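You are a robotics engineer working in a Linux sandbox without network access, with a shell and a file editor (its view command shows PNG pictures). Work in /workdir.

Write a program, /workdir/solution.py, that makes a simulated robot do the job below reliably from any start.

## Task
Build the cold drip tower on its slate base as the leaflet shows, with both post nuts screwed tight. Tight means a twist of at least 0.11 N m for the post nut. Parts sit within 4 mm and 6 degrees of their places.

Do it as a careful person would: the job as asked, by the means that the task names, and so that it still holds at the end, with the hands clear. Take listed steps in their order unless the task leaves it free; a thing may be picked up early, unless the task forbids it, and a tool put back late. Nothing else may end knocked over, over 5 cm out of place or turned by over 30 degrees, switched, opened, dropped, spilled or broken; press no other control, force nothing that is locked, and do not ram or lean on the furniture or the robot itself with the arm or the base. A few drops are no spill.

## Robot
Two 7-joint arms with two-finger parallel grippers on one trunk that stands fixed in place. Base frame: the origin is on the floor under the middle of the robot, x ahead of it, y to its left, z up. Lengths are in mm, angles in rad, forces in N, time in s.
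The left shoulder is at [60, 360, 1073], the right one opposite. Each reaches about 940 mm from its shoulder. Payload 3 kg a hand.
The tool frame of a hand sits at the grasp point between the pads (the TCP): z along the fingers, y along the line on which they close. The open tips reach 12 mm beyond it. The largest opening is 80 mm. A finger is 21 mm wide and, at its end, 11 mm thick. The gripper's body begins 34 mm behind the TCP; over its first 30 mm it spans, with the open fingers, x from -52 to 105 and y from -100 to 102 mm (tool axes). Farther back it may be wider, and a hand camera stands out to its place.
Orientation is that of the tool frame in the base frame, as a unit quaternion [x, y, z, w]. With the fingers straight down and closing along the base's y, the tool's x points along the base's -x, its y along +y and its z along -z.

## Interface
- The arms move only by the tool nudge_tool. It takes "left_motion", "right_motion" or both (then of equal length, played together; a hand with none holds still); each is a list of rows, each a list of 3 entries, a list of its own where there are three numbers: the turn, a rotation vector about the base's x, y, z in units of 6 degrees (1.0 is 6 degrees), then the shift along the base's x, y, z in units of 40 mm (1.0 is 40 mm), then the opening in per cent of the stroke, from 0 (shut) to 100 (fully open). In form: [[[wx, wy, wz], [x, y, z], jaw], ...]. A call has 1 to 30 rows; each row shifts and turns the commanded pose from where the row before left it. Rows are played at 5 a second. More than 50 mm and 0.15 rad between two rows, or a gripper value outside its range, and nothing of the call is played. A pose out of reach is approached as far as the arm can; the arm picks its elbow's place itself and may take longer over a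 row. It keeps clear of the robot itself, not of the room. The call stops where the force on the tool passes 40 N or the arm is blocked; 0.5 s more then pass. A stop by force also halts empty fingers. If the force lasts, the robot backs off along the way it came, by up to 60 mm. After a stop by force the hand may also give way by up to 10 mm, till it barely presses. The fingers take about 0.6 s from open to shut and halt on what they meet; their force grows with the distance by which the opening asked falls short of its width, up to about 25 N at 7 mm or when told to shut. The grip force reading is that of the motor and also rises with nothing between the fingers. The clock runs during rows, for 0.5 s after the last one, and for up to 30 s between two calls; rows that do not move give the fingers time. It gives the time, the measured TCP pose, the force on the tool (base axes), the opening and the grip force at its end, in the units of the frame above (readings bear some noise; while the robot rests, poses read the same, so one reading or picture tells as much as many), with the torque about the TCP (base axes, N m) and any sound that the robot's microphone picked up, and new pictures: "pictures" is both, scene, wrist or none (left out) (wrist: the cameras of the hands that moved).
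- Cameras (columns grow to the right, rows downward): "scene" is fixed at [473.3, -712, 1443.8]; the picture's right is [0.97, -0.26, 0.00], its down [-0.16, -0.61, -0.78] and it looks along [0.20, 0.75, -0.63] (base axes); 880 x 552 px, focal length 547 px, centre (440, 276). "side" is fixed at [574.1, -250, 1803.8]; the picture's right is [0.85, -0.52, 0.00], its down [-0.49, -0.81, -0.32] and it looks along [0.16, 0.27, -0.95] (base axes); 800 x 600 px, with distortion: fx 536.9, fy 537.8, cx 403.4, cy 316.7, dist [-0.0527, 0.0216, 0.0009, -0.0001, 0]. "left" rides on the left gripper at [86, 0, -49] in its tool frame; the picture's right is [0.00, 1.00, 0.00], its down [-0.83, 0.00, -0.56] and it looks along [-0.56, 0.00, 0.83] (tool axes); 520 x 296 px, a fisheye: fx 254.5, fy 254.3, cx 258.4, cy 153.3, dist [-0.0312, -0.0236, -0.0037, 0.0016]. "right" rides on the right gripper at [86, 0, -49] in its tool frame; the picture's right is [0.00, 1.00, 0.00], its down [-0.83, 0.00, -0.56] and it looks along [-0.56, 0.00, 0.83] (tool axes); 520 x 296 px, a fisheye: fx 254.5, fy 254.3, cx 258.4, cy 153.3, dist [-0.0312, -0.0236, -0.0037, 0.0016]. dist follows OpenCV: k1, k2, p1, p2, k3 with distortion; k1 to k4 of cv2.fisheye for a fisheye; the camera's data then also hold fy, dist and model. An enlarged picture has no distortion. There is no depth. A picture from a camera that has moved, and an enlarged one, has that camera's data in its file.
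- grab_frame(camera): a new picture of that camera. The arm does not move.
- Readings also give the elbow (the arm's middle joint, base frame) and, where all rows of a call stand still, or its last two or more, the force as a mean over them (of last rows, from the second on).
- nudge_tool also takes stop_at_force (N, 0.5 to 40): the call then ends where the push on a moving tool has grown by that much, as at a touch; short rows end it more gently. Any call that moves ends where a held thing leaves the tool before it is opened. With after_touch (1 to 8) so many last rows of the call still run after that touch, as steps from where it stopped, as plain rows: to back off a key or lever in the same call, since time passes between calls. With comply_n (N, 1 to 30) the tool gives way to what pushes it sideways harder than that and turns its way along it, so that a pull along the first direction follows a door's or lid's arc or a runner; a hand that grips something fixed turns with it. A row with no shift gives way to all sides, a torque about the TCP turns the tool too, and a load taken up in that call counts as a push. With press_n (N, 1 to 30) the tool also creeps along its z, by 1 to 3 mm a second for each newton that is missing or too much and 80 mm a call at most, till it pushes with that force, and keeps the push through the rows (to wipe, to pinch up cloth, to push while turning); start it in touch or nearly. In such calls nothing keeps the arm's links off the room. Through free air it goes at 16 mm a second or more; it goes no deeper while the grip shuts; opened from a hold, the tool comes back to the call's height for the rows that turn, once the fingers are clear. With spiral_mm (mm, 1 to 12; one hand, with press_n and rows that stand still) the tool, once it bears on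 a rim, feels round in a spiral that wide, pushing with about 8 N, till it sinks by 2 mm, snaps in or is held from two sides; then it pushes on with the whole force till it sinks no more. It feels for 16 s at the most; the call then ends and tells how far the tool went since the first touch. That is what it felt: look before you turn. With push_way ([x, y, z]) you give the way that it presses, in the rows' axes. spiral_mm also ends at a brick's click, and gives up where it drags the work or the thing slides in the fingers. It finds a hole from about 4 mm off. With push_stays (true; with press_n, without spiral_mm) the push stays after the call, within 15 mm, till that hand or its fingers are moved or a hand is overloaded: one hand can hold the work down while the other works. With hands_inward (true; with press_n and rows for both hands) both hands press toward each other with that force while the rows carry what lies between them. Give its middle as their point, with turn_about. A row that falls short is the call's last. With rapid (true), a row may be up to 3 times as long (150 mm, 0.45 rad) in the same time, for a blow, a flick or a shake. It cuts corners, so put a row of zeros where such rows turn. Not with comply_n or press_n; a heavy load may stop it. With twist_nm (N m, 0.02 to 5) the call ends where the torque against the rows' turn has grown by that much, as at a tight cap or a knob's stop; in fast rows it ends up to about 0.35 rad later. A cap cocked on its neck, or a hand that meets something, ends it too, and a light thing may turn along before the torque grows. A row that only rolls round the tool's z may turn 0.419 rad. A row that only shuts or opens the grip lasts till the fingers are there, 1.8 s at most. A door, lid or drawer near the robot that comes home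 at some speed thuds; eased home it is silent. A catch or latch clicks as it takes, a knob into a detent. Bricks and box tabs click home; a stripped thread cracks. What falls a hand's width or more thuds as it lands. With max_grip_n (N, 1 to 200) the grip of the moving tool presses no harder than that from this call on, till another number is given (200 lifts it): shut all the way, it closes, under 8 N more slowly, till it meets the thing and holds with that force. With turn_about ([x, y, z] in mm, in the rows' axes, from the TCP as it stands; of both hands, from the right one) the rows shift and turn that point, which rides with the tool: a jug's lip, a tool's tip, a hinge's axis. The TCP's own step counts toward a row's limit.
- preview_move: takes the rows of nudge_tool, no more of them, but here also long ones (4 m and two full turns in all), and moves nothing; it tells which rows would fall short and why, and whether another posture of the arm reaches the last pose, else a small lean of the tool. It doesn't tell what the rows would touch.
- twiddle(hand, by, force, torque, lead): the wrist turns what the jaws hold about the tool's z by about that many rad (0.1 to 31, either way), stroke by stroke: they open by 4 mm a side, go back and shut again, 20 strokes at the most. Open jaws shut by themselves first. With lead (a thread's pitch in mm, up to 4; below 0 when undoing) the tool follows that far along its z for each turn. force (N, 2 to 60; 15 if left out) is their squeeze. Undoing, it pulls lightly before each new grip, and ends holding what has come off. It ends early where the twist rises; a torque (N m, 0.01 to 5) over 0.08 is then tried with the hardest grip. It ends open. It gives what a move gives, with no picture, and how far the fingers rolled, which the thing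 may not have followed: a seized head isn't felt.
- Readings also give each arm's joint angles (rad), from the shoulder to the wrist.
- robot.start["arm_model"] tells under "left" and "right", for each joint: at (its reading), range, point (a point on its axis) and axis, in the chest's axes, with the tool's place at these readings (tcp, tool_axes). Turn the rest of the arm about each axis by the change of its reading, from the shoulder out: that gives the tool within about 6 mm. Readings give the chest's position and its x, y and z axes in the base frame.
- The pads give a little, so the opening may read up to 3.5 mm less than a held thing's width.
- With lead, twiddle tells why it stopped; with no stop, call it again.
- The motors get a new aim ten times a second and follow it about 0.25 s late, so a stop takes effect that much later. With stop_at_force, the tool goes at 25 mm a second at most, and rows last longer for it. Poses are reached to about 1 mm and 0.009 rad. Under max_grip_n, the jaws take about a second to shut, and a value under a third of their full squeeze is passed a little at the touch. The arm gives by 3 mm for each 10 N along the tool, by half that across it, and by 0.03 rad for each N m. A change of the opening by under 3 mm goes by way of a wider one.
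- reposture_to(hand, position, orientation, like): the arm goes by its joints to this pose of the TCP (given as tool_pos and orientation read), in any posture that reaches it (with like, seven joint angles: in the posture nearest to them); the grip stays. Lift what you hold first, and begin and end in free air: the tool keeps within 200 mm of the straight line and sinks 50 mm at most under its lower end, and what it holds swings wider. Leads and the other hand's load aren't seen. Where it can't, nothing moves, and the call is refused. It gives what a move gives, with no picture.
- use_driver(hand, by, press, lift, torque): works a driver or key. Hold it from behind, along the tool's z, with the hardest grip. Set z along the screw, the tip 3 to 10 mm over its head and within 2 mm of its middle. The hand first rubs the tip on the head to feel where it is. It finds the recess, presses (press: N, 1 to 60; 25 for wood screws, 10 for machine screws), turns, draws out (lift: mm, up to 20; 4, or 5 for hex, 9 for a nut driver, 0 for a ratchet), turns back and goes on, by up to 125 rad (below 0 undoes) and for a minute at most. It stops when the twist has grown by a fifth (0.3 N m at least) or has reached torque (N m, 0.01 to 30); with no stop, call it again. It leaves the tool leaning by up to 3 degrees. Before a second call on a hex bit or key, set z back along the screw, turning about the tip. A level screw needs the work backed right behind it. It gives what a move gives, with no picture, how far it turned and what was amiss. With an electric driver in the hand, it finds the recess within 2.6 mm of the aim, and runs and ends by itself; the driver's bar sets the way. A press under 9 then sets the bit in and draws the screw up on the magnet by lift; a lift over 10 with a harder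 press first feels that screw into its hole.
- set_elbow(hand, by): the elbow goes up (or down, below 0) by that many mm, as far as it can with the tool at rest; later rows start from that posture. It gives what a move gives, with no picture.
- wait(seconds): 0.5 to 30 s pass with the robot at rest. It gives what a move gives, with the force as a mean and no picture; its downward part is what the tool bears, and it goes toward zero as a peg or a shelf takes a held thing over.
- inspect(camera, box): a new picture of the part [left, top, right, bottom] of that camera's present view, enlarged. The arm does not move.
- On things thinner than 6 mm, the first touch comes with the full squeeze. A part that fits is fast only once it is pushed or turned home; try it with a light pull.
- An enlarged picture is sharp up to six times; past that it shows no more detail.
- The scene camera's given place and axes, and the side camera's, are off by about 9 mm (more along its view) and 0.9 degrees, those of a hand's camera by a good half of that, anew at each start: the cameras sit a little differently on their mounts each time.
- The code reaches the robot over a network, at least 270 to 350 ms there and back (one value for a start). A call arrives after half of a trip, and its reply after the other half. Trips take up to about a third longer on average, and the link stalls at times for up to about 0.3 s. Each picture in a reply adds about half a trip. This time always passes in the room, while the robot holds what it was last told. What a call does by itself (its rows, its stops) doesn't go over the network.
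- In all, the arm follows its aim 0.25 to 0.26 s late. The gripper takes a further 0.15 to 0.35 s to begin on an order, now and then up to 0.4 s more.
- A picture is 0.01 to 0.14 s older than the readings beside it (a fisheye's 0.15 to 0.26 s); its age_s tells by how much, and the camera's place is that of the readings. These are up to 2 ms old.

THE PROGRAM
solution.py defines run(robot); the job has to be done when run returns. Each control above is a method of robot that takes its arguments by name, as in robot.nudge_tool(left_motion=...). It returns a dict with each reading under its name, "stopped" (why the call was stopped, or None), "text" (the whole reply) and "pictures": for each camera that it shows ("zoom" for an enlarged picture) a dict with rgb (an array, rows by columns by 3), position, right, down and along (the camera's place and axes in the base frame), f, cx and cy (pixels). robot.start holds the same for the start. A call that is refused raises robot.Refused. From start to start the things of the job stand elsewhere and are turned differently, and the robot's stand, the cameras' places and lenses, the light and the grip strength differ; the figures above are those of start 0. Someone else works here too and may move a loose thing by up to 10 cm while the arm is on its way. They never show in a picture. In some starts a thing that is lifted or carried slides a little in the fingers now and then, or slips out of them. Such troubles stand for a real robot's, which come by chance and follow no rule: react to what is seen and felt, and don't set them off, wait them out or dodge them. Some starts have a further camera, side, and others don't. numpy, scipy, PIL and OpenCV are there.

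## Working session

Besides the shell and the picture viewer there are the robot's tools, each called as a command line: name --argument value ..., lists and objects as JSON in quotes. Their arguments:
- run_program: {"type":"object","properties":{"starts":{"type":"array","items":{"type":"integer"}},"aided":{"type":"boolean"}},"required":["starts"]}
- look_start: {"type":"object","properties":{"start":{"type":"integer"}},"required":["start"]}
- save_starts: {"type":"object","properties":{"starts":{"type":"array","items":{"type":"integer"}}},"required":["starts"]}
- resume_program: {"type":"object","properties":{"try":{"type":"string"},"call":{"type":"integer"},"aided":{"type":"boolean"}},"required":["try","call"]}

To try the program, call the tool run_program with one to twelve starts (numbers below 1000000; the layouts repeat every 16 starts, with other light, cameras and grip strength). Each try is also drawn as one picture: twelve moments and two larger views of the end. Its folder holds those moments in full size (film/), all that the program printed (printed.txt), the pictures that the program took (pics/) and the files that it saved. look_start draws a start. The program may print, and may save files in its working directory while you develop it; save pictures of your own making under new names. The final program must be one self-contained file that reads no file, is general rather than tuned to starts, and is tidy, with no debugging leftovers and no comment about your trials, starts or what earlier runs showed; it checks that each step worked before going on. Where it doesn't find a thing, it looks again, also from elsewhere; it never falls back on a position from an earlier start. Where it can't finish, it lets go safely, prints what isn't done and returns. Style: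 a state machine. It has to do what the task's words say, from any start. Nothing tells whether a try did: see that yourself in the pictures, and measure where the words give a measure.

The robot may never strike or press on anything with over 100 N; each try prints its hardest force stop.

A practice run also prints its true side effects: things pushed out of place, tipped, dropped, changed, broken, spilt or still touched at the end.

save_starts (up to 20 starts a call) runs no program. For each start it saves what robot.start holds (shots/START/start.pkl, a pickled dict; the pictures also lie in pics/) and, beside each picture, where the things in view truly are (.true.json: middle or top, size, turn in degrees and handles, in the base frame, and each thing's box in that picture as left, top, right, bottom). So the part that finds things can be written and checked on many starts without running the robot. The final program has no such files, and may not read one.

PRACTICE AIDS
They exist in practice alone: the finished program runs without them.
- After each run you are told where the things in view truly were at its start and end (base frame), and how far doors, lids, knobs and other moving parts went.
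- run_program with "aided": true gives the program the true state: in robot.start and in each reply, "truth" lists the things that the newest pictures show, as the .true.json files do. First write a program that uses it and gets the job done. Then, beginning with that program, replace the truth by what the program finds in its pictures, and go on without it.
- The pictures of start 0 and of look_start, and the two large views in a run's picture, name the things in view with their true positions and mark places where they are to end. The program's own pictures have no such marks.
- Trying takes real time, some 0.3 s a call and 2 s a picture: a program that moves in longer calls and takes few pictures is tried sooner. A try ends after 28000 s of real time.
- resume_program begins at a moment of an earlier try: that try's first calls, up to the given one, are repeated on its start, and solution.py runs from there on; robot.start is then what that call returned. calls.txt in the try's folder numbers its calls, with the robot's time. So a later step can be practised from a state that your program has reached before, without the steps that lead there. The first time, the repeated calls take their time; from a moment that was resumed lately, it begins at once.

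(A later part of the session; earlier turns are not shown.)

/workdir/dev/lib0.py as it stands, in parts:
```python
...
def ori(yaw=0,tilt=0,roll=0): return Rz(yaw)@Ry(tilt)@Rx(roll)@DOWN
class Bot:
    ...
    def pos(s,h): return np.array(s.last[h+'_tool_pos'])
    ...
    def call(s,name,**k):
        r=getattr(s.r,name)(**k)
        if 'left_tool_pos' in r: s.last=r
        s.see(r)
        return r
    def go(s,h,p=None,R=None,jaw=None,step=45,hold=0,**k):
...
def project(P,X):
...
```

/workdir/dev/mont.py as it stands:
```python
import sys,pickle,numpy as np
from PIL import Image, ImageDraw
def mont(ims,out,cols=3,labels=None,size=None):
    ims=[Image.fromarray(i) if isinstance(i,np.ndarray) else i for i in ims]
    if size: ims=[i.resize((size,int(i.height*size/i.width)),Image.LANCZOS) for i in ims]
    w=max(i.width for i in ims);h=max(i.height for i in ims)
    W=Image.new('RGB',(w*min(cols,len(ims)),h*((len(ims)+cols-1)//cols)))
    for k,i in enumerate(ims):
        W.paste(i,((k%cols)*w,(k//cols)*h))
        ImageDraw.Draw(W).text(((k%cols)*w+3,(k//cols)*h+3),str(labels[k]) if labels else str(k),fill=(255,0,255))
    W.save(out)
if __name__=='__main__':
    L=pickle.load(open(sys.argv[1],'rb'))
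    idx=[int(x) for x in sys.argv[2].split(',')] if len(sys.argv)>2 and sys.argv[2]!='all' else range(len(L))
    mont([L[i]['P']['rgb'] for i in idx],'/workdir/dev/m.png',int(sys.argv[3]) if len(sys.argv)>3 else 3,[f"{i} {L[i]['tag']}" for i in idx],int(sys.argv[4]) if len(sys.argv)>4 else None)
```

```bash
cd /workdir; cut -c1-150 runs/007_start3/printed.txt | head -42; python3 dev/mont.py runs/007_start3/log.pkl 0,1,2,3,4,5,6,7,8,9,10,11,12,13,14,15,16,17 6 320
```

```text
r go [ 480. -400. 1050.] err [-1.4  1.7 -0.1] [ 0.23 -0.11  0.11] F [-0.2, 0.0, -0.1] gap 80.1 None t 2.0
== carafe funnel
l go [574. 362. 980.] err [-2.6 -1.8 -1.4] [-0.11  0.   -0.11] F [-0.3, 0.4, -0.1] gap 79.8 None t 3.4
l go [574. 362. 802.] err [-1.8  2.4 -3.9] [0.   0.11 0.  ] F [0.3, -0.4, -0.5] gap 79.8 None t 5.1
l go [574. 362. 762.] err [-0.1 -1.   2.8] [ 0.   -0.11  0.  ] F [0.6, 0.5, 0.7] gap 79.8 None t 6.3
l go [574. 362. 762.] err [-0.2 -1.4  2.8] [ 0.   -0.11  0.  ] F [0.9, 0.2, -0.2] gap 55.2 None t 8.6
l go [574. 362. 980.] err [4.4 0.1 0.1] [0. 0. 0.] F [-0.4, 0.7, -0.9] gap 55.1 None t 10.4
l go [ 600.  300. 1100.] err [-2.2 -0.6  2. ] [ 0.13 -0.22 -0.06] F [0.1, -0.1, -0.2] gap 55.1 None t 12.7
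l go [ 600.  300. 1100.] err [-2.5 -2.9  3.6] [-0.03  0.    0.  ] F [-0.9, 0.1, -0.2] gap 55.1 None t 14.9
l go [574. 362. 980.] err [ 0.9 -0.9  1.1] [ 0.23 -0.23  0.  ] F [-0.6, 0.7, -0.3] gap 55.1 None t 17.6
l go [574. 362. 792.] err [1.1 0.7 0.4] [ 0.34 -0.23  0.  ] F [-1.0, 0.3, 0.0] gap 55.1 None t 19.4
l go [574. 362. 763.] err [-1.   0.9  1.7] [0.34 0.   0.  ] F [-0.5, 1.0, 1.4] gap 55.1 stopped in row 3 (left hand): the force on the tool passed its
l go [573.  362.9 764.7] err [0.1 0.  0. ] [0. 0. 0.] F [-0.3, 0.4, -0.5] gap 80.0 None t 23.1
l go [574. 362. 980.] err [-0.8  1.7 -0.9] [-0.   -0.11 -0.  ] F [-0.5, -0.5, -0.9] gap 80.0 None t 24.9
== coffee basket
l go [674. 275. 980.] err [ 2.3  0.6 -0.9] [ 0.15  0.05 -0.03] F [1.0, -0.2, -0.5] gap 80.0 None t 27.1
l go [674. 275. 832.] err [ 3.  -1.3 23.1] [ 0.35 -0.31  0.23] F [0.4, -0.6, 4.0] gap 80.0 stopped in row 4 (left hand): the force on the tool passed 
l go [674. 275. 792.] err [10.8 -0.7 55. ] [ 2.59 -5.22  0.3 ] F [1.2, 0.7, 2.6] gap 80.0 stopped in row 3 (left hand): the force on the tool passed i
l go [684.8 274.3 847. ] err [-0.2 -1.6  0.7] [-0.1   0.56  0.01] F [-0.3, 0.4, 3.1] gap 0.0 None t 32.7
l go [674. 275. 980.] err [-1.5 -3.5  1.3] [-0.56  0.67 -0.01] F [-0.2, -0.9, -0.9] gap 0.0 None t 34.2
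l go [ 600.  300. 1100.] err [ 0.4  1.2 -2. ] [ 0.13 -0.19 -0.17] F [-0.3, -0.1, -0.8] gap 0.0 None t 37.3
l go [ 600.  300. 1100.] err [ 0.2  2.5 -1.3] [-0.24 -0.1  -0.05] F [0.8, 0.3, 0.6] gap 0.0 None t 39.6
l go [674. 275. 980.] err [ 0.   1.9 -1.8] [-0.21 -0.15 -0.54] F [0.6, 0.3, 0.2] gap 0.0 None t 42.9
l go [674. 275. 822.] err [ 2.9  4.6 33.7] [ 0.31 -0.16 -0.18] F [-1.2, -0.6, 3.1] gap 14.1 stopped in row 4 (left hand): the force on the tool passed
l go [674. 275. 793.] err [12.3  3.4 54.1] [ 2.72 -5.69  0.29] F [-0.6, 0.6, 0.6] gap 0.0 stopped in row 5 (left hand): the force on the tool passed i
l go [686.3 278.4 847.1] err [-0.2 -0.9  0.3] [-0.25  0.26 -0.01] F [-0.6, 0.7, 1.3] gap 80.5 None t 48.8
l go [674. 275. 980.] err [-3.6  0.9  1.5] [-0.5   0.52 -0.01] F [0.6, -0.4, 0.4] gap 80.5 None t 50.2
== brew glass
l go [710. 175. 980.] err [ 3.8 -1.8 -1.4] [ 0.14 -0.08  0.13] F [0.0, 0.4, -1.0] gap 80.5 None t 53.4
l go [710. 175. 846.] err [-0.7  0.  -1.4] [ 0.    0.   -0.11] F [0.1, 0.3, -0.8] gap 80.5 None t 55.0
l go [710. 175. 806.] err [-0.9  1.8  0.1] [ 0.    0.   -0.11] F [0.1, 0.6, 0.3] gap 80.5 None t 56.2
l go [710. 175. 806.] err [-0.7  1.1  0.1] [ 0.    0.   -0.11] F [0.0, -0.3, 2.8] gap 49.2 None t 58.4
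l go [710. 175. 980.] err [-0.4 -1.4 -0.3] [ 0.    0.   -0.11] F [-0.2, 0.1, -0.2] gap 49.2 None t 60.2
l go [ 600.  300. 1100.] err [ 0.8 -1.5  1. ] [ 0.13 -0.22 -0.06] F [0.3, 0.3, -1.1] gap 49.2 None t 62.9
l go [ 600.  300. 1100.] err [ 0.6 -0.2  0.3] [-0.14 -0.2   0.15] F [0.2, 0.6, 0.6] gap 49.2 None t 65.1
l go [710. 175. 980.] err [-1.   0.1  0.9] [ 0.19  0.17 -0.2 ] F [-0.8, -0.6, -0.8] gap 49.2 None t 68.0
l go [710. 175. 836.] err [ 2.  -0.3  0.9] [ 0.16  0.28 -0.34] F [0.0, 0.3, -0.1] gap 49.2 None t 69.6
l go [710. 175. 807.] err [1.  0.9 0.7] [ 0.16  0.28 -0.34] F [-0.5, -0.4, -0.8] gap 49.2 None t 71.1
l go [710. 175. 807.] err [1.3 0.7 0.6] [ 0.16  0.28 -0.34] F [0.1, 0.2, -0.2] gap 80.0 None t 73.1
l go [710. 175. 980.] err [-1.4 -1.4  3.4] [ 0.16  0.28 -0.34] F [-0.4, 0.1, -0.4] gap 80.0 None t 74.7
== tank lid
l go [564. -45. 980.] err [-0.4 -1.8 -2.7] [ 0.11  0.   -0.34] F [-0.9, 0.5, -0.6] gap 80.0 None t 76.8
```

View /workdir/dev/m.png

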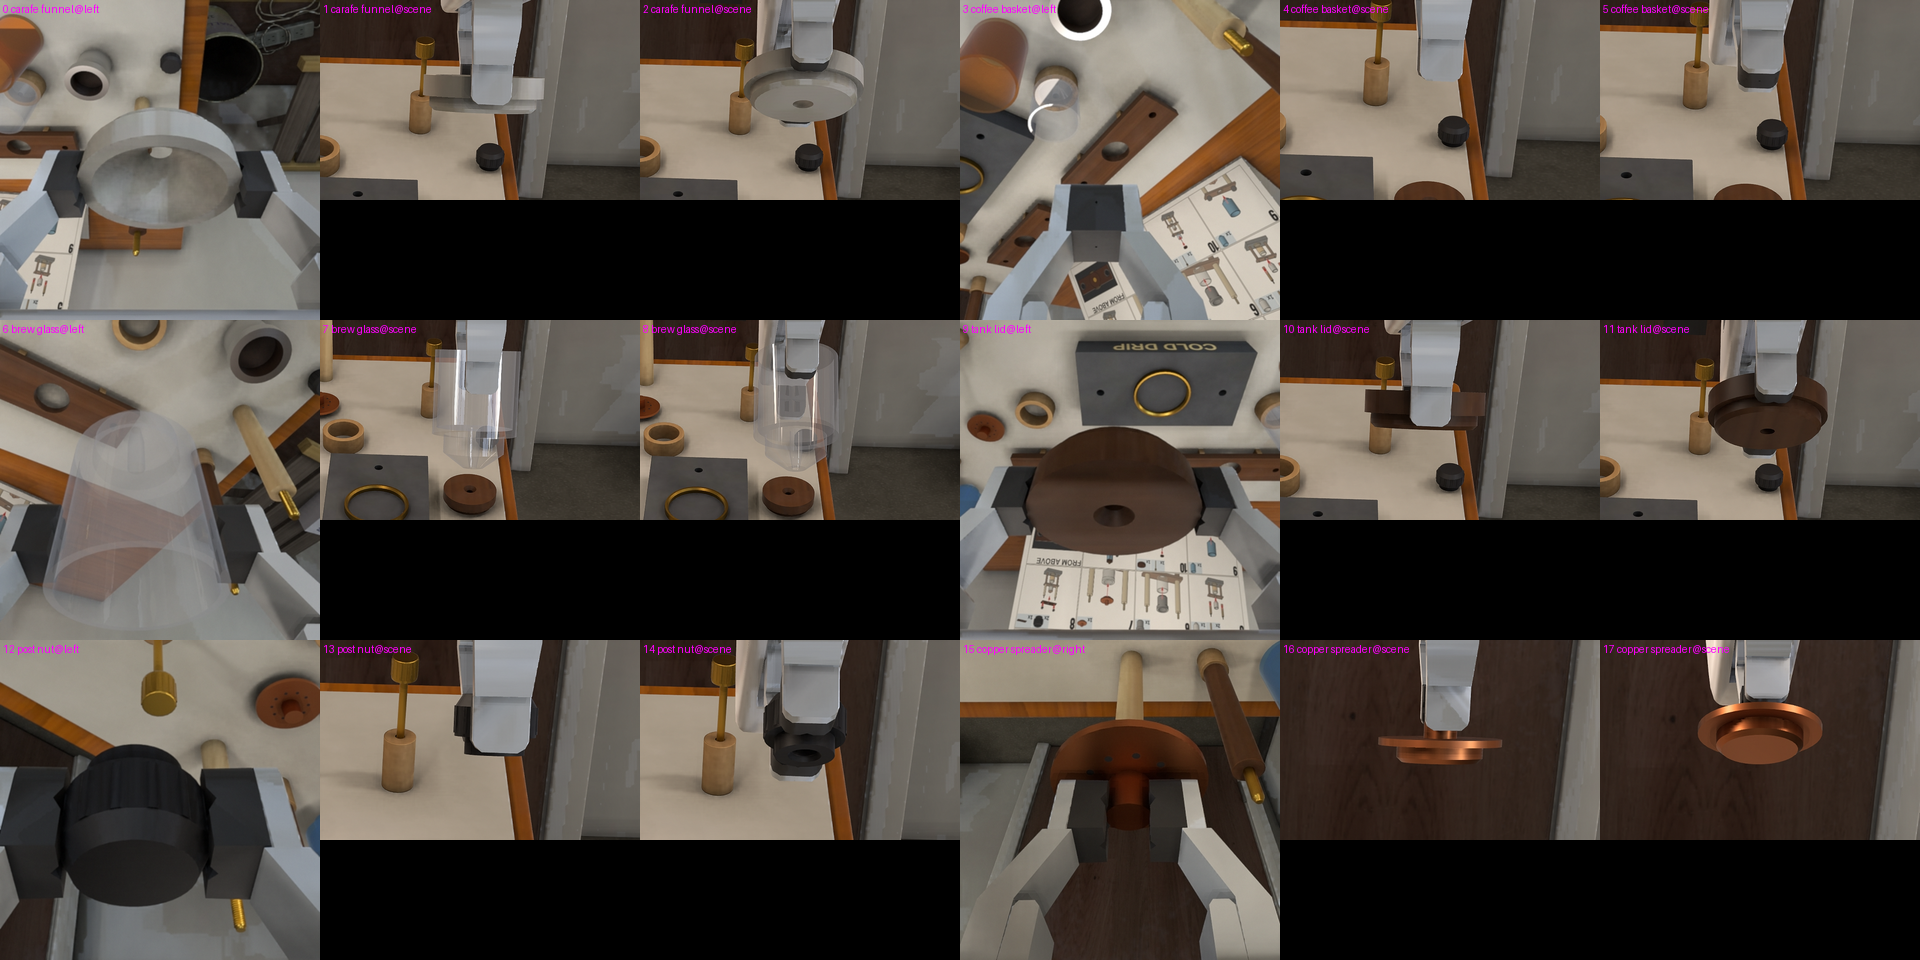

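```bash
cd /workdir && grep stopped runs/007_start3/printed.txt | cut -c60-330 | head -3; cat > dev/e1.py <<'EOF'
def run(robot):
    b=Bot(robot); h='right'
    def rel(d,n=1,hold=0,tag='',**k):
        p,R=b.cmd[h]; d=np.array(d,float)
        r=b.call('nudge_tool',right_motion=[[[0,0,0],list(d/40/n),100]]*n+[[[0,0,0],[0,0,0],100]]*hold,**k); b.cmd[h]=(p+d,R)
        print(tag,np.round(d,1),n,'pos-cmd',np.round(b.pos(h)-p-d,1),r['right_orientation'],r['clock'])
    b.go(h,[600,-100,1050],ori(0))
    r=b.call('wait',seconds=2); print('wait',np.round(b.pos(h)-b.cmd[h][0],1))
    for k in range(3):
        T=np.array([600,-100+(k%2)*100+50,1050.]); b.go(h,T)
        for i in range(4):
            rel(T-b.pos(h),tag='corr'); print('      off',np.round(b.pos(h)-T,1))
    for i in range(8): rel([0,0,-2],tag='2mm')
    for i in range(6): rel([0,0,-5],tag='5mm')
    for i in range(5): rel([0,0,10],n=5,tag='10mm slow')
    for i in range(5): rel([0,0,-10],n=1,tag='10mm fast')
    for i in range(5): rel([0,0,20*(-1)**i],n=10,tag='20mm slow')
    for i in range(5): rel([0,0,-20*(-1)**i],n=4,tag='20mm guarded',stop_at_force=10)
    for i in range(4): rel([0,0,40*(-1)**i],n=1,tag='40mm fast')
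EOF
cat dev/lib0.py dev/e1.py > solution.py
```

```text
 F [-0.5, 1.0, 1.4] gap 55.1 stopped in row 3 (left hand): the force on the tool passed its limit at 40 N (the readings are from after the stop); the commanded pose is now the measured one t 21.1
23] F [0.4, -0.6, 4.0] gap 80.0 stopped in row 4 (left hand): the force on the tool passed its limit at 40 N (the readings are from after the stop); the commanded pose is now the measured one t 28.9
3 ] F [1.2, 0.7, 2.6] gap 80.0 stopped in row 3 (left hand): the force on the tool passed its limit at 43 N (the readings are from after the stop); the commanded pose is now the measured one t 30.2
```

run_program --starts '[3,19]'

```text
start 3: the program ran to its end; ended at 76 s after 55 calls; force stops 0; side effects: none; picture: runs/008_start3/film.png
truly, at the start (base frame, mm): dark post middle [825.0, 335.0, 831.0], turned -90.0 degrees; pale post middle [745.0, 335.0, 819.0], turned -90.0 degrees; tower shelf middle [825.0, 135.0, 763.0], turned -90.0 degrees; dark post middle [825.0, -315.0, 831.0], turned -90.0 degrees; pale post middle [745.0, -315.0, 819.0], turned -90.0 degrees; tower shelf middle [825.0, -115.0, 763.0], turned -90.0 degrees; amber carafe middle [635.0, 187.0, 787.0], turned 169.0 degrees; carafe funnel middle [574.0, 362.0, 756.0], turned -73.0 degrees; brew glass middle [710.0, 175.0, 783.0], turned -90.0 degrees; coffee basket middle [674.0, 275.0, 772.0], turned -180.0 degrees; copper spreader middle [746.0, -234.0, 759.0], turned 81.0 degrees; blue water tank middle [897.0, -307.0, 793.0], turned 94.0 degrees; tank lid middle [564.0, -45.0, 757.0], turned 91.0 degrees; drip needle middle [605.0, -231.0, 799.0], turned -90.0 degrees; post nut middle [668.0, 375.0, 758.0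], turned 110.0 degrees; post nut middle [537.0, -163.0, 758.0], turned 178.0 degrees
truly, at the end (base frame, mm): dark post middle [825.0, 335.0, 831.0], turned -90.0 degrees; pale post middle [745.0, 335.0, 819.0], turned -90.0 degrees; tower shelf middle [825.0, 135.0, 763.0], turned -90.0 degrees; dark post middle [825.0, -315.0, 831.0], turned -90.0 degrees; pale post middle [745.0, -315.0, 819.0], turned -90.0 degrees; tower shelf middle [825.0, -115.0, 763.0], turned -90.0 degrees; amber carafe middle [635.0, 187.0, 787.0], turned 169.0 degrees; carafe funnel middle [574.0, 362.0, 756.0], turned -73.0 degrees; brew glass middle [710.0, 175.0, 783.0], turned -90.0 degrees; coffee basket middle [674.0, 275.0, 772.0], turned -180.0 degrees; copper spreader middle [746.0, -234.0, 759.0], turned 81.0 degrees; blue water tank middle [897.0, -307.0, 793.0], turned 94.0 degrees; tank lid middle [564.0, -45.0, 757.0], turned 91.0 degrees; drip needle middle [605.0, -231.0, 799.0], turned -90.0 degrees; post nut middle [668.0, 375.0, 758.0], turned 110.0 degrees; post nut middle [537.0, -163.0, 758.0], turned 178.0 degrees
1 pos-cmd [-0.3  0.9  0.4] [0.0, 1.0, 0.0, 0.0] 26.9
2mm [ 0.  0. -2.] 1 pos-cmd [ 0.4 -0.1  0.2] [0.0, 1.0, 0.0, 0.0] 27.9
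2mm [ 0.  0. -2.] 1 pos-cmd [0.1 0.1 0.5] [0.0, 1.0, 0.0, 0.0] 29.0
5mm [ 0.  0. -5.] 1 pos-cmd [1.  0.1 1.6] [0.0, 1.0, 0.0, 0.0] 30.1
5mm [ 0.  0. -5.] 1 pos-cmd [1.1 0.1 0.7] [0.0, 1.0, 0.0, 0.0] 31.1
5mm [ 0.  0. -5.] 1 pos-cmd [1.  0.2 1.2] [0.0, 1.0, 0.0, 0.0] 32.1
5mm [ 0.  0. -5.] 1 pos-cmd [1.  0.2 0.6] [0.0, 1.0, 0.0, 0.0] 33.2
5mm [ 0.  0. -5.] 1 pos-cmd [0.9 0.1 0.9] [0.0, 1.0, 0.0, 0.0] 34.2
5mm [ 0.  0. -5.] 1 pos-cmd [1.  1.3 1. ] [0.0, 1.0, 0.0, 0.0] 35.2
10mm slow [ 0.  0. 10.] 5 pos-cmd [ 0.7 -0.1 -0.2] [0.0, 1.0, 0.0, 0.0] 37.0
10mm slow [ 0.  0. 10.] 5 pos-cmd [ 0.5 -0.1 -0.9] [0.0, 1.0, 0.0, 0.0] 38.8
10mm slow [ 0.  0. 10.] 5 pos-cmd [1.  0.  0.8] [0.0, 1.0, 0.0, 0.0] 40.6
10mm slow [ 0.  0. 10.] 5 pos-cmd [0.7 0.  0.3] [0.0, 1.0, 0.0, 0.0] 42.4
10mm slow [ 0.  0. 10.] 5 pos-cmd [ 0.2  0.7 -0.8] [0.0, 1.0, 0.0, 0.0] 44.2
10mm fast [  0.   0. -10.] 1 pos-cmd [ 0.1  0.7 -0.1] [0.0, 1.0, 0.0, 0.0] 45.2
10mm fast [  0.   0. -10.] 1 pos-cmd [-0.2  0.9  0.9] [0.0, 1.0, 0.0, 0.001] 46.2
10mm fast [  0.   0. -10.] 1 pos-cmd [-0.2  0.2  1.3] [0.0, 1.0, 0.0, 0.0] 47.3
10mm fast [  0.   0. -10.] 1 pos-cmd [-0.5 -1.1  1.1] [0.0, 1.0, 0.0, 0.0] 48.3
10mm fast [  0.   0. -10.] 1 pos-cmd [-0.2 -1.   0.2] [0.0, 1.0, 0.0, 0.0] 49.3
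20mm slow [ 0.  0. 20.] 10 pos-cmd [ 0.8  0.2 -0.2] [0.0, 1.0, 0.0, 0.0] 52.1
20mm slow [  0.   0. -20.] 10 pos-cmd [-1.1 -0.4  0.2] [-0.001, 1.0, 0.0, 0.0] 54.9
20mm slow [ 0.  0. 20.] 10 pos-cmd [ 1.8 -0.3  0.4] [0.0, 1.0, 0.0, 0.0] 57.7
20mm slow [  0.   0. -20.] 10 pos-cmd [ 0.5 -0.2 -0.6] [0.0, 1.0, 0.0, 0.0] 60.5
20mm slow [ 0.  0. 20.] 10 pos-cmd [-0.2 -0.9  0.2] [0.0, 1.0, 0.0, 0.0] 63.4
20mm guarded [  0.   0. -20.] 4 pos-cmd [ 0.9 -0.8  0.1] [0.0, 1.0, 0.0, 0.0] 65.0
20mm guarded [ 0.  0. 20.] 4 pos-cmd [0.2 0.6 0.2] [0.0, 1.0, 0.0, 0.0] 66.6
20mm guarded [  0.   0. -20.] 4 pos-cmd [ 0.6  0.4 -0.4] [0.0, 1.0, 0.0, 0.0] 68.2
20mm guarded [ 0.  0. 20.] 4 pos-cmd [-0.1  1.1  0.2] [0.0, 1.0, 0.0, 0.0] 69.8
20mm guarded [  0.   0. -20.] 4 pos-cmd [-0.3  0.  -0.4] [0.0, 1.0, 0.0, 0.0] 71.4
40mm fast [ 0.  0. 40.] 1 pos-cmd [ 0.8 -0.6 -2.1] [0.0, 1.0, 0.0, 0.0] 72.5
40mm fast [  0.   0. -40.] 1 pos-cmd [-0.2 -1.1 -2.6] [0.0, 1.0, 0.0, 0.0] 73.6
40mm fast [ 0.  0. 40.] 1 pos-cmd [ 1.1 -1.7 -2.1] [0.0, 1.0, 0.0, 0.0] 74.7
40mm fast [  0.   0. -40.] 1 pos-cmd [ 2.1 -0.4 -0.3] [0.0, 1.0, 0.0, 0.0] 75.8

start 19: the program ran to its end; ended at 78 s after 55 calls; force stops 0; side effects: none; picture: runs/008_start19/film.png
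truly, at the start (base frame, mm): dark post middle [825.0, 335.0, 831.0], turned -90.0 degrees; pale post middle [745.0, 335.0, 819.0], turned -90.0 degrees; tower shelf middle [825.0, 135.0, 763.0], turned -90.0 degrees; dark post middle [825.0, -315.0, 831.0], turned -90.0 degrees; pale post middle [745.0, -315.0, 819.0], turned -90.0 degrees; tower shelf middle [825.0, -115.0, 763.0], turned -90.0 degrees; amber carafe middle [635.0, 187.0, 787.0], turned 169.0 degrees; carafe funnel middle [574.0, 362.0, 756.0], turned -73.0 degrees; brew glass middle [710.0, 175.0, 783.0], turned -90.0 degrees; coffee basket middle [674.0, 275.0, 772.0], turned -180.0 degrees; copper spreader middle [746.0, -234.0, 759.0], turned 81.0 degrees; blue water tank middle [897.0, -307.0, 793.0], turned 94.0 degrees; tank lid middle [564.0, -45.0, 757.0], turned 91.0 degrees; drip needle middle [605.0, -231.0, 799.0], turned -90.0 degrees; post nut middle [668.0, 375.0, 758.0], turned 110.0 degrees; post nut middle [537.0, -163.0, 758.0], turned 178.0 degrees
truly, at the end (base frame, mm): dark post middle [825.0, 335.0, 831.0], turned -90.0 degrees; pale post middle [745.0, 335.0, 819.0], turned -90.0 degrees; tower shelf middle [825.0, 135.0, 763.0], turned -90.0 degrees; dark post middle [825.0, -315.0, 831.0], turned -90.0 degrees; pale post middle [745.0, -315.0, 819.0], turned -90.0 degrees; tower shelf middle [825.0, -115.0, 763.0], turned -90.0 degrees; amber carafe middle [635.0, 187.0, 787.0], turned 169.0 degrees; carafe funnel middle [574.0, 362.0, 756.0], turned -73.0 degrees; brew glass middle [710.0, 175.0, 783.0], turned -90.0 degrees; coffee basket middle [674.0, 275.0, 772.0], turned -180.0 degrees; copper spreader middle [746.0, -234.0, 759.0], turned 81.0 degrees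; blue water tank middle [897.0, -307.0, 793.0], turned 94.0 degrees; tank lid middle [564.0, -45.0, 757.0], turned 91.0 degrees; drip needle middle [605.0, -231.0, 799.0], turned -90.0 degrees; post nut middle [668.0, 375.0, 758.0], turned 110.0 degrees; post nut middle [537.0, -163.0, 758.0], turned 178.0 degrees
-0.6 -0.1] [0.0, 1.0, 0.0, 0.0] 27.6
2mm [ 0.  0. -2.] 1 pos-cmd [ 1.2 -0.5  0.5] [0.0, 1.0, 0.0, 0.0] 28.6
2mm [ 0.  0. -2.] 1 pos-cmd [ 1.2 -0.5  0.3] [0.0, 1.0, 0.0, 0.0] 29.7
5mm [ 0.  0. -5.] 1 pos-cmd [ 0.2 -1.6 -0.4] [0.0, 1.0, 0.0, 0.0] 30.7
5mm [ 0.  0. -5.] 1 pos-cmd [ 0.1 -0.4 -0.6] [0.0, 1.0, 0.0, 0.0] 31.8
5mm [ 0.  0. -5.] 1 pos-cmd [ 0.2 -0.6 -0.3] [0.0, 1.0, 0.0, 0.0] 32.9
5mm [ 0.  0. -5.] 1 pos-cmd [-0.4  0.3 -0.2] [0.0, 1.0, 0.0, 0.0] 33.9
5mm [ 0.  0. -5.] 1 pos-cmd [-0.1 -0.6 -0.6] [0.0, 1.0, 0.0, 0.0] 35.0
5mm [ 0.  0. -5.] 1 pos-cmd [-0.4  0.6 -0.3] [0.0, 1.0, 0.0, 0.0] 36.0
10mm slow [ 0.  0. 10.] 5 pos-cmd [ 0.6  0.1 -0.6] [0.0, 1.0, 0.0, 0.0] 37.9
10mm slow [ 0.  0. 10.] 5 pos-cmd [ 0.3  0.1 -0.4] [0.0, 1.0, 0.0, 0.0] 39.8
10mm slow [ 0.  0. 10.] 5 pos-cmd [-0.4  0.3  0.7] [0.0, 1.0, 0.0, 0.0] 41.6
10mm slow [ 0.  0. 10.] 5 pos-cmd [ 0.2 -1.2 -0.9] [0.0, 1.0, 0.0, 0.0] 43.4
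10mm slow [ 0.  0. 10.] 5 pos-cmd [-0.1  0.  -1.3] [0.0, 1.0, 0.0, 0.0] 45.3
10mm fast [  0.   0. -10.] 1 pos-cmd [-0.8  0.  -0.5] [0.0, 1.0, 0.0, 0.0] 46.4
10mm fast [  0.   0. -10.] 1 pos-cmd [ 0.1 -0.9 -0.7] [0.0, 1.0, 0.0, 0.0] 47.4
10mm fast [  0.   0. -10.] 1 pos-cmd [-0.1 -0.6 -0.6] [0.0, 1.0, 0.0, 0.0] 48.5
10mm fast [  0.   0. -10.] 1 pos-cmd [ 0.  -0.1 -0.9] [0.0, 1.0, 0.0, 0.0] 49.5
10mm fast [  0.   0. -10.] 1 pos-cmd [-1.8  1.1 -1.7] [0.0, 1.0, 0.0, 0.0] 50.6
20mm slow [ 0.  0. 20.] 10 pos-cmd [0.3 0.1 0.8] [0.0, 1.0, 0.0, 0.0] 53.5
20mm slow [  0.   0. -20.] 10 pos-cmd [-1.   0.5 -0. ] [0.0, 1.0, 0.0, 0.0] 56.4
20mm slow [ 0.  0. 20.] 10 pos-cmd [0.2 0.7 0.2] [0.0, 1.0, 0.0, 0.0] 59.2
20mm slow [  0.   0. -20.] 10 pos-cmd [-0.5 -0.6 -0.8] [0.0, 1.0, 0.0, 0.0] 62.1
20mm slow [ 0.  0. 20.] 10 pos-cmd [-0.2  0.6 -0.3] [0.0, 1.0, 0.0, 0.0] 64.9
20mm guarded [  0.   0. -20.] 4 pos-cmd [ 0.1  0.1 -0.2] [0.0, 1.0, 0.0, 0.0] 66.6
20mm guarded [ 0.  0. 20.] 4 pos-cmd [-0.2  0.  -0.5] [0.0, 1.0, 0.0, 0.0] 68.2
20mm guarded [  0.   0. -20.] 4 pos-cmd [-0.2 -0.6 -0.7] [0.0, 1.0, 0.0, 0.0] 69.9
20mm guarded [ 0.  0. 20.] 4 pos-cmd [0.1 0.1 0.3] [0.0, 1.0, 0.0, 0.0] 71.5
20mm guarded [  0.   0. -20.] 4 pos-cmd [ 0.2  0.3 -0.3] [0.0, 1.0, 0.0, 0.0] 73.2
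40mm fast [ 0.  0. 40.] 1 pos-cmd [ 1.7  0.1 -0.9] [0.0, 1.0, 0.0, -0.001] 74.2
40mm fast [  0.   0. -40.] 1 pos-cmd [0.2 0.3 0.4] [0.0, 1.0, 0.0, 0.0] 75.5
40mm fast [ 0.  0. 40.] 1 pos-cmd [ 0.8  1.2 -0.5] [0.0, 1.0, 0.0, 0.0] 76.5
40mm fast [  0.   0. -40.] 1 pos-cmd [ 0.9  0.6 -0.1] [0.0, 1.0, 0.0, 0.0] 77.7
```

```bash
cd /workdir; cat runs/*8_start3/printed.txt; grep -A8 "go \[" runs/*_start19/printed.txt | head -20
```

```text
r go [ 600. -100. 1050.] err [-2.5  0.8  1.9] [-0.23  0.11  0.  ] F [-0.2, -0.1, 0.0] gap 80.1 None t 1.3
wait [-2.5  0.5  1.9]
r go [ 600.  -50. 1050.] err [-2.3 -1.4  0.1] [-0.11  0.    0.  ] F [0.0, -0.1, -0.9] gap 80.1 None t 5.3
corr [ 2.3  1.4 -0.1] 1 pos-cmd [-0.8 -0.3  0.5] [0.0, 1.0, 0.0, 0.0] 6.4
      off [1.5 1.1 0.4]
corr [-1.5 -1.1 -0.4] 1 pos-cmd [-1.9  0.   0.7] [0.0, 1.0, 0.0, 0.0] 7.4
      off [-1.1  0.3  0.2]
corr [ 1.1 -0.3 -0.2] 1 pos-cmd [-0.9 -0.7 -0.2] [0.0, 1.0, 0.0, 0.0] 8.4
      off [ 1.  -0.7 -0.9]
corr [-1.   0.7  0.9] 1 pos-cmd [-0.2 -0.2  0.6] [0.0, 1.0, 0.0, 0.0] 9.4
      off [0.7 0.5 0.8]
r go [ 600.   50. 1050.] err [ 1.  -2.6 -1.7] [ 0.92  0.   -0.11] F [0.1, -8.8, 1.9] gap 80.1 None t 11.3
corr [-1.   2.6  1.7] 1 pos-cmd [ 2.  -3.6 -1.1] [0.001, 1.0, 0.01, -0.001] 12.3
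      off [ 1.  -1.   0.6]
corr [-1.   1.  -0.6] 1 pos-cmd [ 2.5 -4.4 -0.3] [0.003, 1.0, 0.01, -0.002] 13.3
      off [ 0.5 -0.8  0.8]
corr [-0.5  0.8 -0.8] 1 pos-cmd [ 3.3 -4.  -0.2] [0.003, 1.0, 0.011, -0.002] 14.3
      off [0.8 0.4 0.1]
corr [-0.8 -0.4 -0.1] 1 pos-cmd [ 3.  -3.4 -0.6] [0.004, 1.0, 0.013, -0.003] 15.4
      off [-0.3  0.6 -0.4]
r go [ 600.  -50. 1050.] err [-0.6  0.1  1.6] [0.23 0.   0.  ] F [0.3, -0.2, 0.2] gap 80.1 None t 16.8
corr [ 0.6 -0.1 -1.6] 1 pos-cmd [-1.2  0.   1.4] [0.0, 1.0, 0.0, 0.0] 17.8
      off [-0.6 -0.1 -0.2]
corr [0.6 0.1 0.2] 1 pos-cmd [-0.8  0.1  1.4] [0.0, 1.0, 0.0, 0.0] 18.8
      off [0.4 0.1 0. ]
corr [-0.4 -0.1  0. ] 1 pos-cmd [-0.6  0.2  0.2] [0.0, 1.0, 0.0, 0.0] 19.8
      off [ 0.2  0.1 -1.2]
corr [-0.2 -0.1  1.2] 1 pos-cmd [-0.3  0.1  0.1] [0.0, 1.0, 0.0, 0.0] 20.8
      off [ 0.3 -0.1 -0.1]
2mm [ 0.  0. -2.] 1 pos-cmd [0.7 0.2 0.8] [0.0, 1.0, 0.0, 0.0] 21.8
2mm [ 0.  0. -2.] 1 pos-cmd [0.5 0.3 0.6] [0.0, 1.0, 0.0, 0.0] 22.9
2mm [ 0.  0. -2.] 1 pos-cmd [0.6 0.  1.1] [0.0, 1.0, 0.0, 0.0] 23.9
2mm [ 0.  0. -2.] 1 pos-cmd [ 0.  -0.1  0.4] [0.0, 1.0, 0.0, 0.0] 24.9
2mm [ 0.  0. -2.] 1 pos-cmd [ 0.  -0.1  0.4] [0.0, 1.0, 0.0, 0.0] 25.9
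2mm [ 0.  0. -2.] 1 pos-cmd [-0.3  0.9  0.4] [0.0, 1.0, 0.0, 0.0] 26.9
2mm [ 0.  0. -2.] 1 pos-cmd [ 0.4 -0.1  0.2] [0.0, 1.0, 0.0, 0.0] 27.9
2mm [ 0.  0. -2.] 1 pos-cmd [0.1 0.1 0.5] [0.0, 1.0, 0.0, 0.0] 29.0
5mm [ 0.  0. -5.] 1 pos-cmd [1.  0.1 1.6] [0.0, 1.0, 0.0, 0.0] 30.1
5mm [ 0.  0. -5.] 1 pos-cmd [1.1 0.1 0.7] [0.0, 1.0, 0.0, 0.0] 31.1
5mm [ 0.  0. -5.] 1 pos-cmd [1.  0.2 1.2] [0.0, 1.0, 0.0, 0.0] 32.1
5mm [ 0.  0. -5.] 1 pos-cmd [1.  0.2 0.6] [0.0, 1.0, 0.0, 0.0] 33.2
5mm [ 0.  0. -5.] 1 pos-cmd [0.9 0.1 0.9] [0.0, 1.0, 0.0, 0.0] 34.2
5mm [ 0.  0. -5.] 1 pos-cmd [1.  1.3 1. ] [0.0, 1.0, 0.0, 0.0] 35.2
10mm slow [ 0.  0. 10.] 5 pos-cmd [ 0.7 -0.1 -0.2] [0.0, 1.0, 0.0, 0.0] 37.0
10mm slow [ 0.  0. 10.] 5 pos-cmd [ 0.5 -0.1 -0.9] [0.0, 1.0, 0.0, 0.0] 38.8
10mm slow [ 0.  0. 10.] 5 pos-cmd [1.  0.  0.8] [0.0, 1.0, 0.0, 0.0] 40.6
10mm slow [ 0.  0. 10.] 5 pos-cmd [0.7 0.  0.3] [0.0, 1.0, 0.0, 0.0] 42.4
10mm slow [ 0.  0. 10.] 5 pos-cmd [ 0.2  0.7 -0.8] [0.0, 1.0, 0.0, 0.0] 44.2
10mm fast [  0.   0. -10.] 1 pos-cmd [ 0.1  0.7 -0.1] [0.0, 1.0, 0.0, 0.0] 45.2
10mm fast [  0.   0. -10.] 1 pos-cmd [-0.2  0.9  0.9] [0.0, 1.0, 0.0, 0.001] 46.2
10mm fast [  0.   0. -10.] 1 pos-cmd [-0.2  0.2  1.3] [0.0, 1.0, 0.0, 0.0] 47.3
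10mm fast [  0.   0. -10.] 1 pos-cmd [-0.5 -1.1  1.1] [0.0, 1.0, 0.0, 0.0] 48.3
10mm fast [  0.   0. -10.] 1 pos-cmd [-0.2 -1.   0.2] [0.0, 1.0, 0.0, 0.0] 49.3
20mm slow [ 0.  0. 20.] 10 pos-cmd [ 0.8  0.2 -0.2] [0.0, 1.0, 0.0, 0.0] 52.1
20mm slow [  0.   0. -20.] 10 pos-cmd [-1.1 -0.4  0.2] [-0.001, 1.0, 0.0, 0.0] 54.9
20mm slow [ 0.  0. 20.] 10 pos-cmd [ 1.8 -0.3  0.4] [0.0, 1.0, 0.0, 0.0] 57.7
20mm slow [  0.   0. -20.] 10 pos-cmd [ 0.5 -0.2 -0.6] [0.0, 1.0, 0.0, 0.0] 60.5
20mm slow [ 0.  0. 20.] 10 pos-cmd [-0.2 -0.9  0.2] [0.0, 1.0, 0.0, 0.0] 63.4
20mm guarded [  0.   0. -20.] 4 pos-cmd [ 0.9 -0.8  0.1] [0.0, 1.0, 0.0, 0.0] 65.0
20mm guarded [ 0.  0. 20.] 4 pos-cmd [0.2 0.6 0.2] [0.0, 1.0, 0.0, 0.0] 66.6
20mm guarded [  0.   0. -20.] 4 pos-cmd [ 0.6  0.4 -0.4] [0.0, 1.0, 0.0, 0.0] 68.2
20mm guarded [ 0.  0. 20.] 4 pos-cmd [-0.1  1.1  0.2] [0.0, 1.0, 0.0, 0.0] 69.8
20mm guarded [  0.   0. -20.] 4 pos-cmd [-0.3  0.  -0.4] [0.0, 1.0, 0.0, 0.0] 71.4
40mm fast [ 0.  0. 40.] 1 pos-cmd [ 0.8 -0.6 -2.1] [0.0, 1.0, 0.0, 0.0] 72.5
40mm fast [  0.   0. -40.] 1 pos-cmd [-0.2 -1.1 -2.6] [0.0, 1.0, 0.0, 0.0] 73.6
40mm fast [ 0.  0. 40.] 1 pos-cmd [ 1.1 -1.7 -2.1] [0.0, 1.0, 0.0, 0.0] 74.7
40mm fast [  0.   0. -40.] 1 pos-cmd [ 2.1 -0.4 -0.3] [0.0, 1.0, 0.0, 0.0] 75.8
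r go [ 600. -100. 1050.] err [-0.2 -0.9 -3.1] [-0.23  0.   -0.11] F [0.5, 0.2, -0.7] gap 80.1 None t 1.4
wait [ 0.  -1.2 -2.9]
r go [ 600.  -50. 1050.] err [-1.5  0.3 -1.2] [-0.11  0.    0.  ] F [0.3, 0.7, 0.2] gap 80.1 None t 5.5
corr [ 1.5 -0.3  1.2] 1 pos-cmd [-1.9  0.3 -1. ] [0.0, 1.0, 0.0, 0.0] 6.5
      off [-0.4  0.   0.2]
corr [ 0.4  0.  -0.2] 1 pos-cmd [-1.1 -0.6 -0.6] [0.0, 1.0, 0.0, 0.0] 7.6
      off [ 0.8 -0.9  0.4]
corr [-0.8  0.9 -0.4] 1 pos-cmd [-0.5 -0.4 -0.2] [0.0, 1.0, 0.0, 0.0] 8.7
      off [0.6 0.2 0.4]
corr [-0.6 -0.2 -0.4] 1 pos-cmd [ 0.1 -0.3  0.1] [0.0, 1.0, 0.0, 0.0] 9.7
      off [0.6 0.1 0.3]
r go [ 600.   50. 1050.] err [ 1.4 -0.7 -0.2] [-0.23  0.   -0.11] F [-0.2, -0.1, 0.8] gap 80.1 None t 11.2
corr [-1.4  0.7  0.2] 1 pos-cmd [ 0.2 -0.7 -0.7] [0.0, 1.0, 0.0, 0.0] 12.2
      off [-1.2  0.  -0.5]
corr [1.2 0.  0.5] 1 pos-cmd [ 0.3 -0.5 -1.3] [0.0, 1.0, 0.0, 0.0] 13.3
      off [ 0.1  0.2 -0.6]
corr [-0.1 -0.2  0.6] 1 pos-cmd [ 0.3 -0.3 -0.5] [0.0, 1.0, 0.0, 0.0] 14.4
      off [0.  0.2 0.8]
corr [ 0.  -0.2 -0.8] 1 pos-cmd [ 0.3 -0.1  0.1] [0.0, 1.0, 0.0, 0.0] 15.4
      off [0.  0.2 0.6]
```

```bash
cd /workdir
cat > dev/side.py <<'EOF'
exec(open('dev/lib0.py').read())
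import sys; sys.path.insert(0,'dev')
from mont import mont
from PIL import ImageDraw
def rect(l,h,w,z0,z1,s):
    P=l['P']; R=Rot.from_quat(l['st'][h+'_orientation']).as_matrix(); p=np.array(l['st'][h+'_tool_pos'])
    v=P['position']-p; z=R[:,2]; e=np.cross(z,v); e/=np.linalg.norm(e)
    a,bb=np.meshgrid(np.arange(-w,w,1/s),np.arange(z0,z1,1/s))
    q=project(P,p+a[...,None]*e+bb[...,None]*z).astype(np.float32)-0.5
    im=cv2.remap(P['rgb'],q[...,0],q[...,1],cv2.INTER_CUBIC)
    im=(255*(im/255.)**0.65).astype(np.uint8)
    im=Image.fromarray(im); d=ImageDraw.Draw(im)
    for x in range(-w,w,5):
        for y in range(z0,z1,5): d.point(((x+w)*s,(y-z0)*s),fill=(0,255,0)); 
    for x in range(-w,w,10): d.text(((x+w)*s,12),str(x),fill=(255,0,0))
    for y in range(z0,z1,10): d.text((0,(y-z0)*s-4),str(y),fill=(255,0,0))
    return im
A=pickle.load(open('runs/006_start0/log.pkl','rb')); B=pickle.load(open('runs/007_start3/log.pkl','rb'))
if __name__=='__main__':
    ims=[rect(A[1],'right',40,90,160,6),rect(A[4],'right',40,80,150,6),rect(A[7],'right',40,-20,120,3),rect(A[10],'right',40,30,100,6),
     rect(B[1],'left',40,-30,40,6),rect(B[7],'left',40,0,70,6),rect(B[10],'left',40,-30,40,6),rect(B[13],'left',40,-30,40,6),rect(B[16],'right',40,-20,50,6)]
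    mont(ims,'dev/m.png',3)
EOF
python3 dev/side.py
```

```text
(no output)
```

View /workdir/dev/m.png

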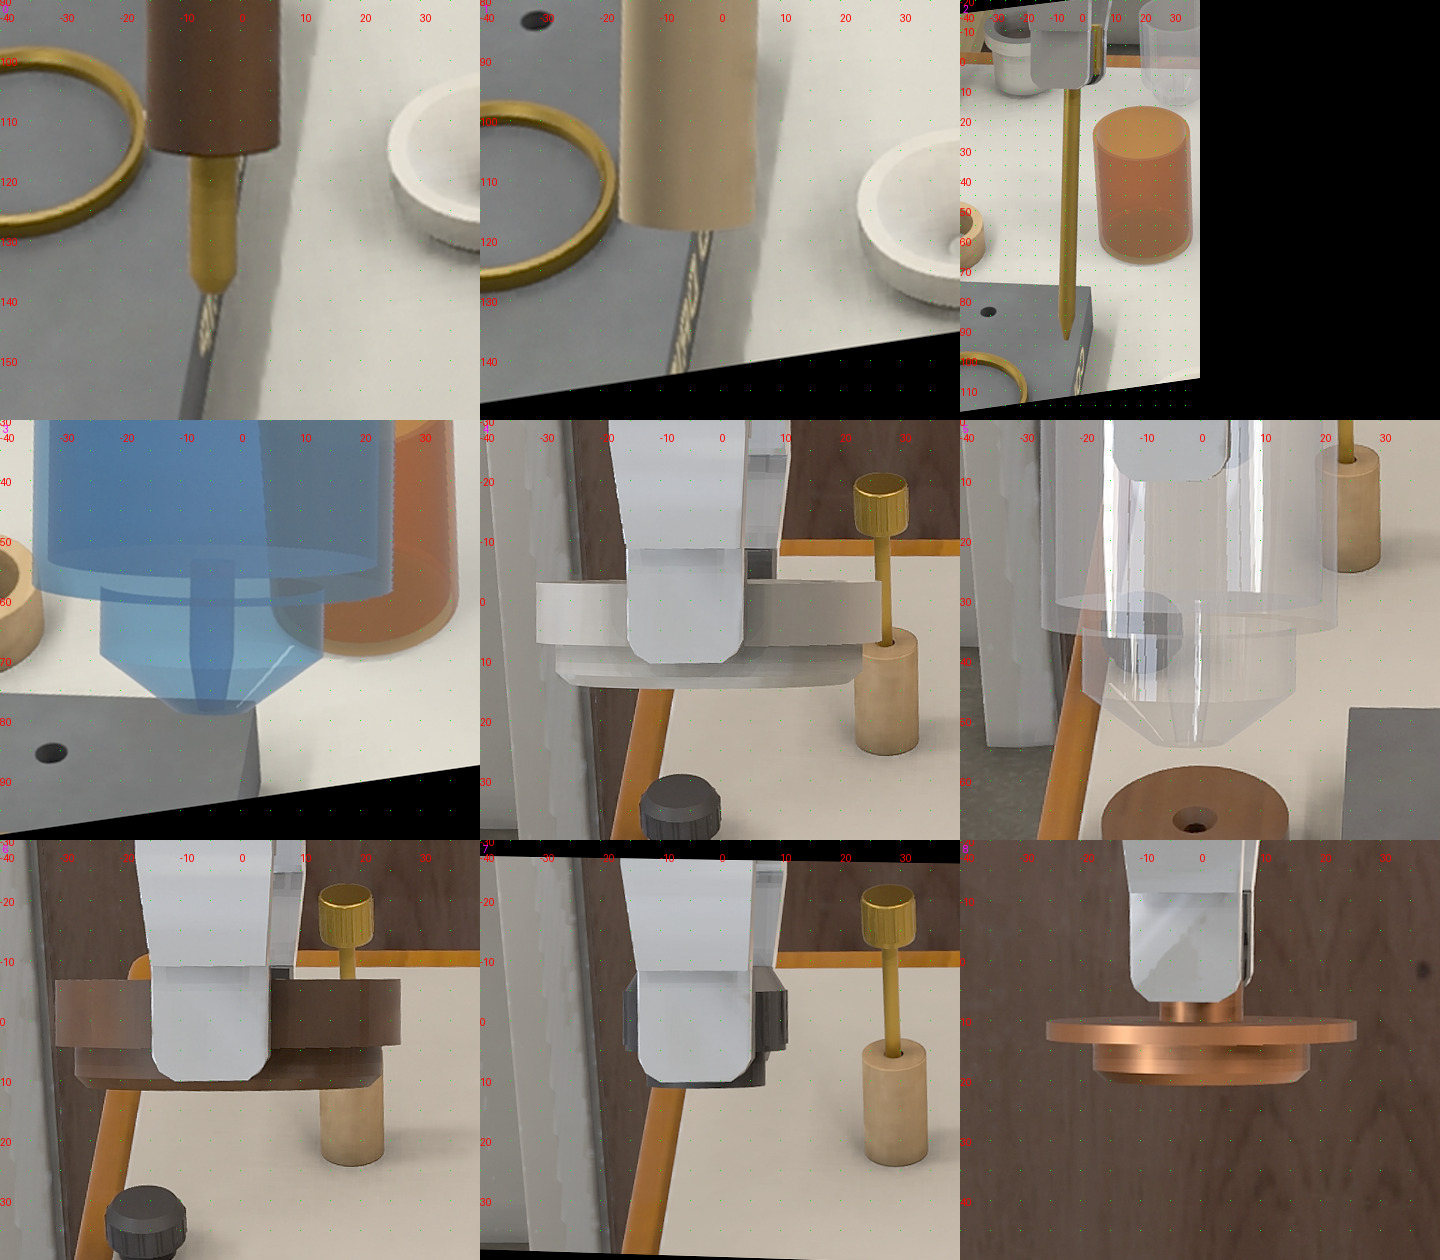

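```bash
cd /workdir
cat > dev/hand.py <<'EOF'
exec(open('dev/side.py').read().split("if __name__")[0])
def rect2(l,ax,w,z0,z1,s):
    h='right';P=l['P']; R=Rot.from_quat(l['st'][h+'_orientation']).as_matrix(); p=np.array(l['st'][h+'_tool_pos'])
    e=R[:,ax[0]]; z=R[:,ax[1]]
    a,bb=np.meshgrid(np.arange(-w,w,1/s),np.arange(z0,z1,1/s))
    q=project(P,p+a[...,None]*e+bb[...,None]*z).astype(np.float32)-0.5
    im=cv2.remap(P['rgb'],q[...,0],q[...,1],cv2.INTER_CUBIC)
    im=Image.fromarray((255*(im/255.)**0.7).astype(np.uint8)); d=ImageDraw.Draw(im)
    for x in range(-w,w,20):
        for y in range(z0,z1,20): d.ellipse(((x+w)*s-1,(y-z0)*s-1,(x+w)*s+1,(y-z0)*s+1),fill=(0,255,0))
    for x in range(-w,w,20): d.text(((x+w)*s,12),str(x),fill=(255,0,0))
    for y in range(z0,z1,20): d.text((0,(y-z0)*s-4),str(y),fill=(255,0,0))
    print(np.round(R.T@(P['position']-p)))
    return im
mont([rect2(B[18],(0,2),140,-240,40,2),rect2(B[19],(1,2),140,-240,40,2),rect2(B[20],(0,2),140,-240,40,2),rect2(B[22],(0,1),140,-140,140,2),B[23]['P']['rgb'],B[24]['P']['rgb']],'dev/m.png',3)
EOF
python3 dev/hand.py
```

```text
[-42. 800. -40.]
[-799.  -45.  -43.]
[  45. -798.  -42.]
[-46. 323. 713.]
```

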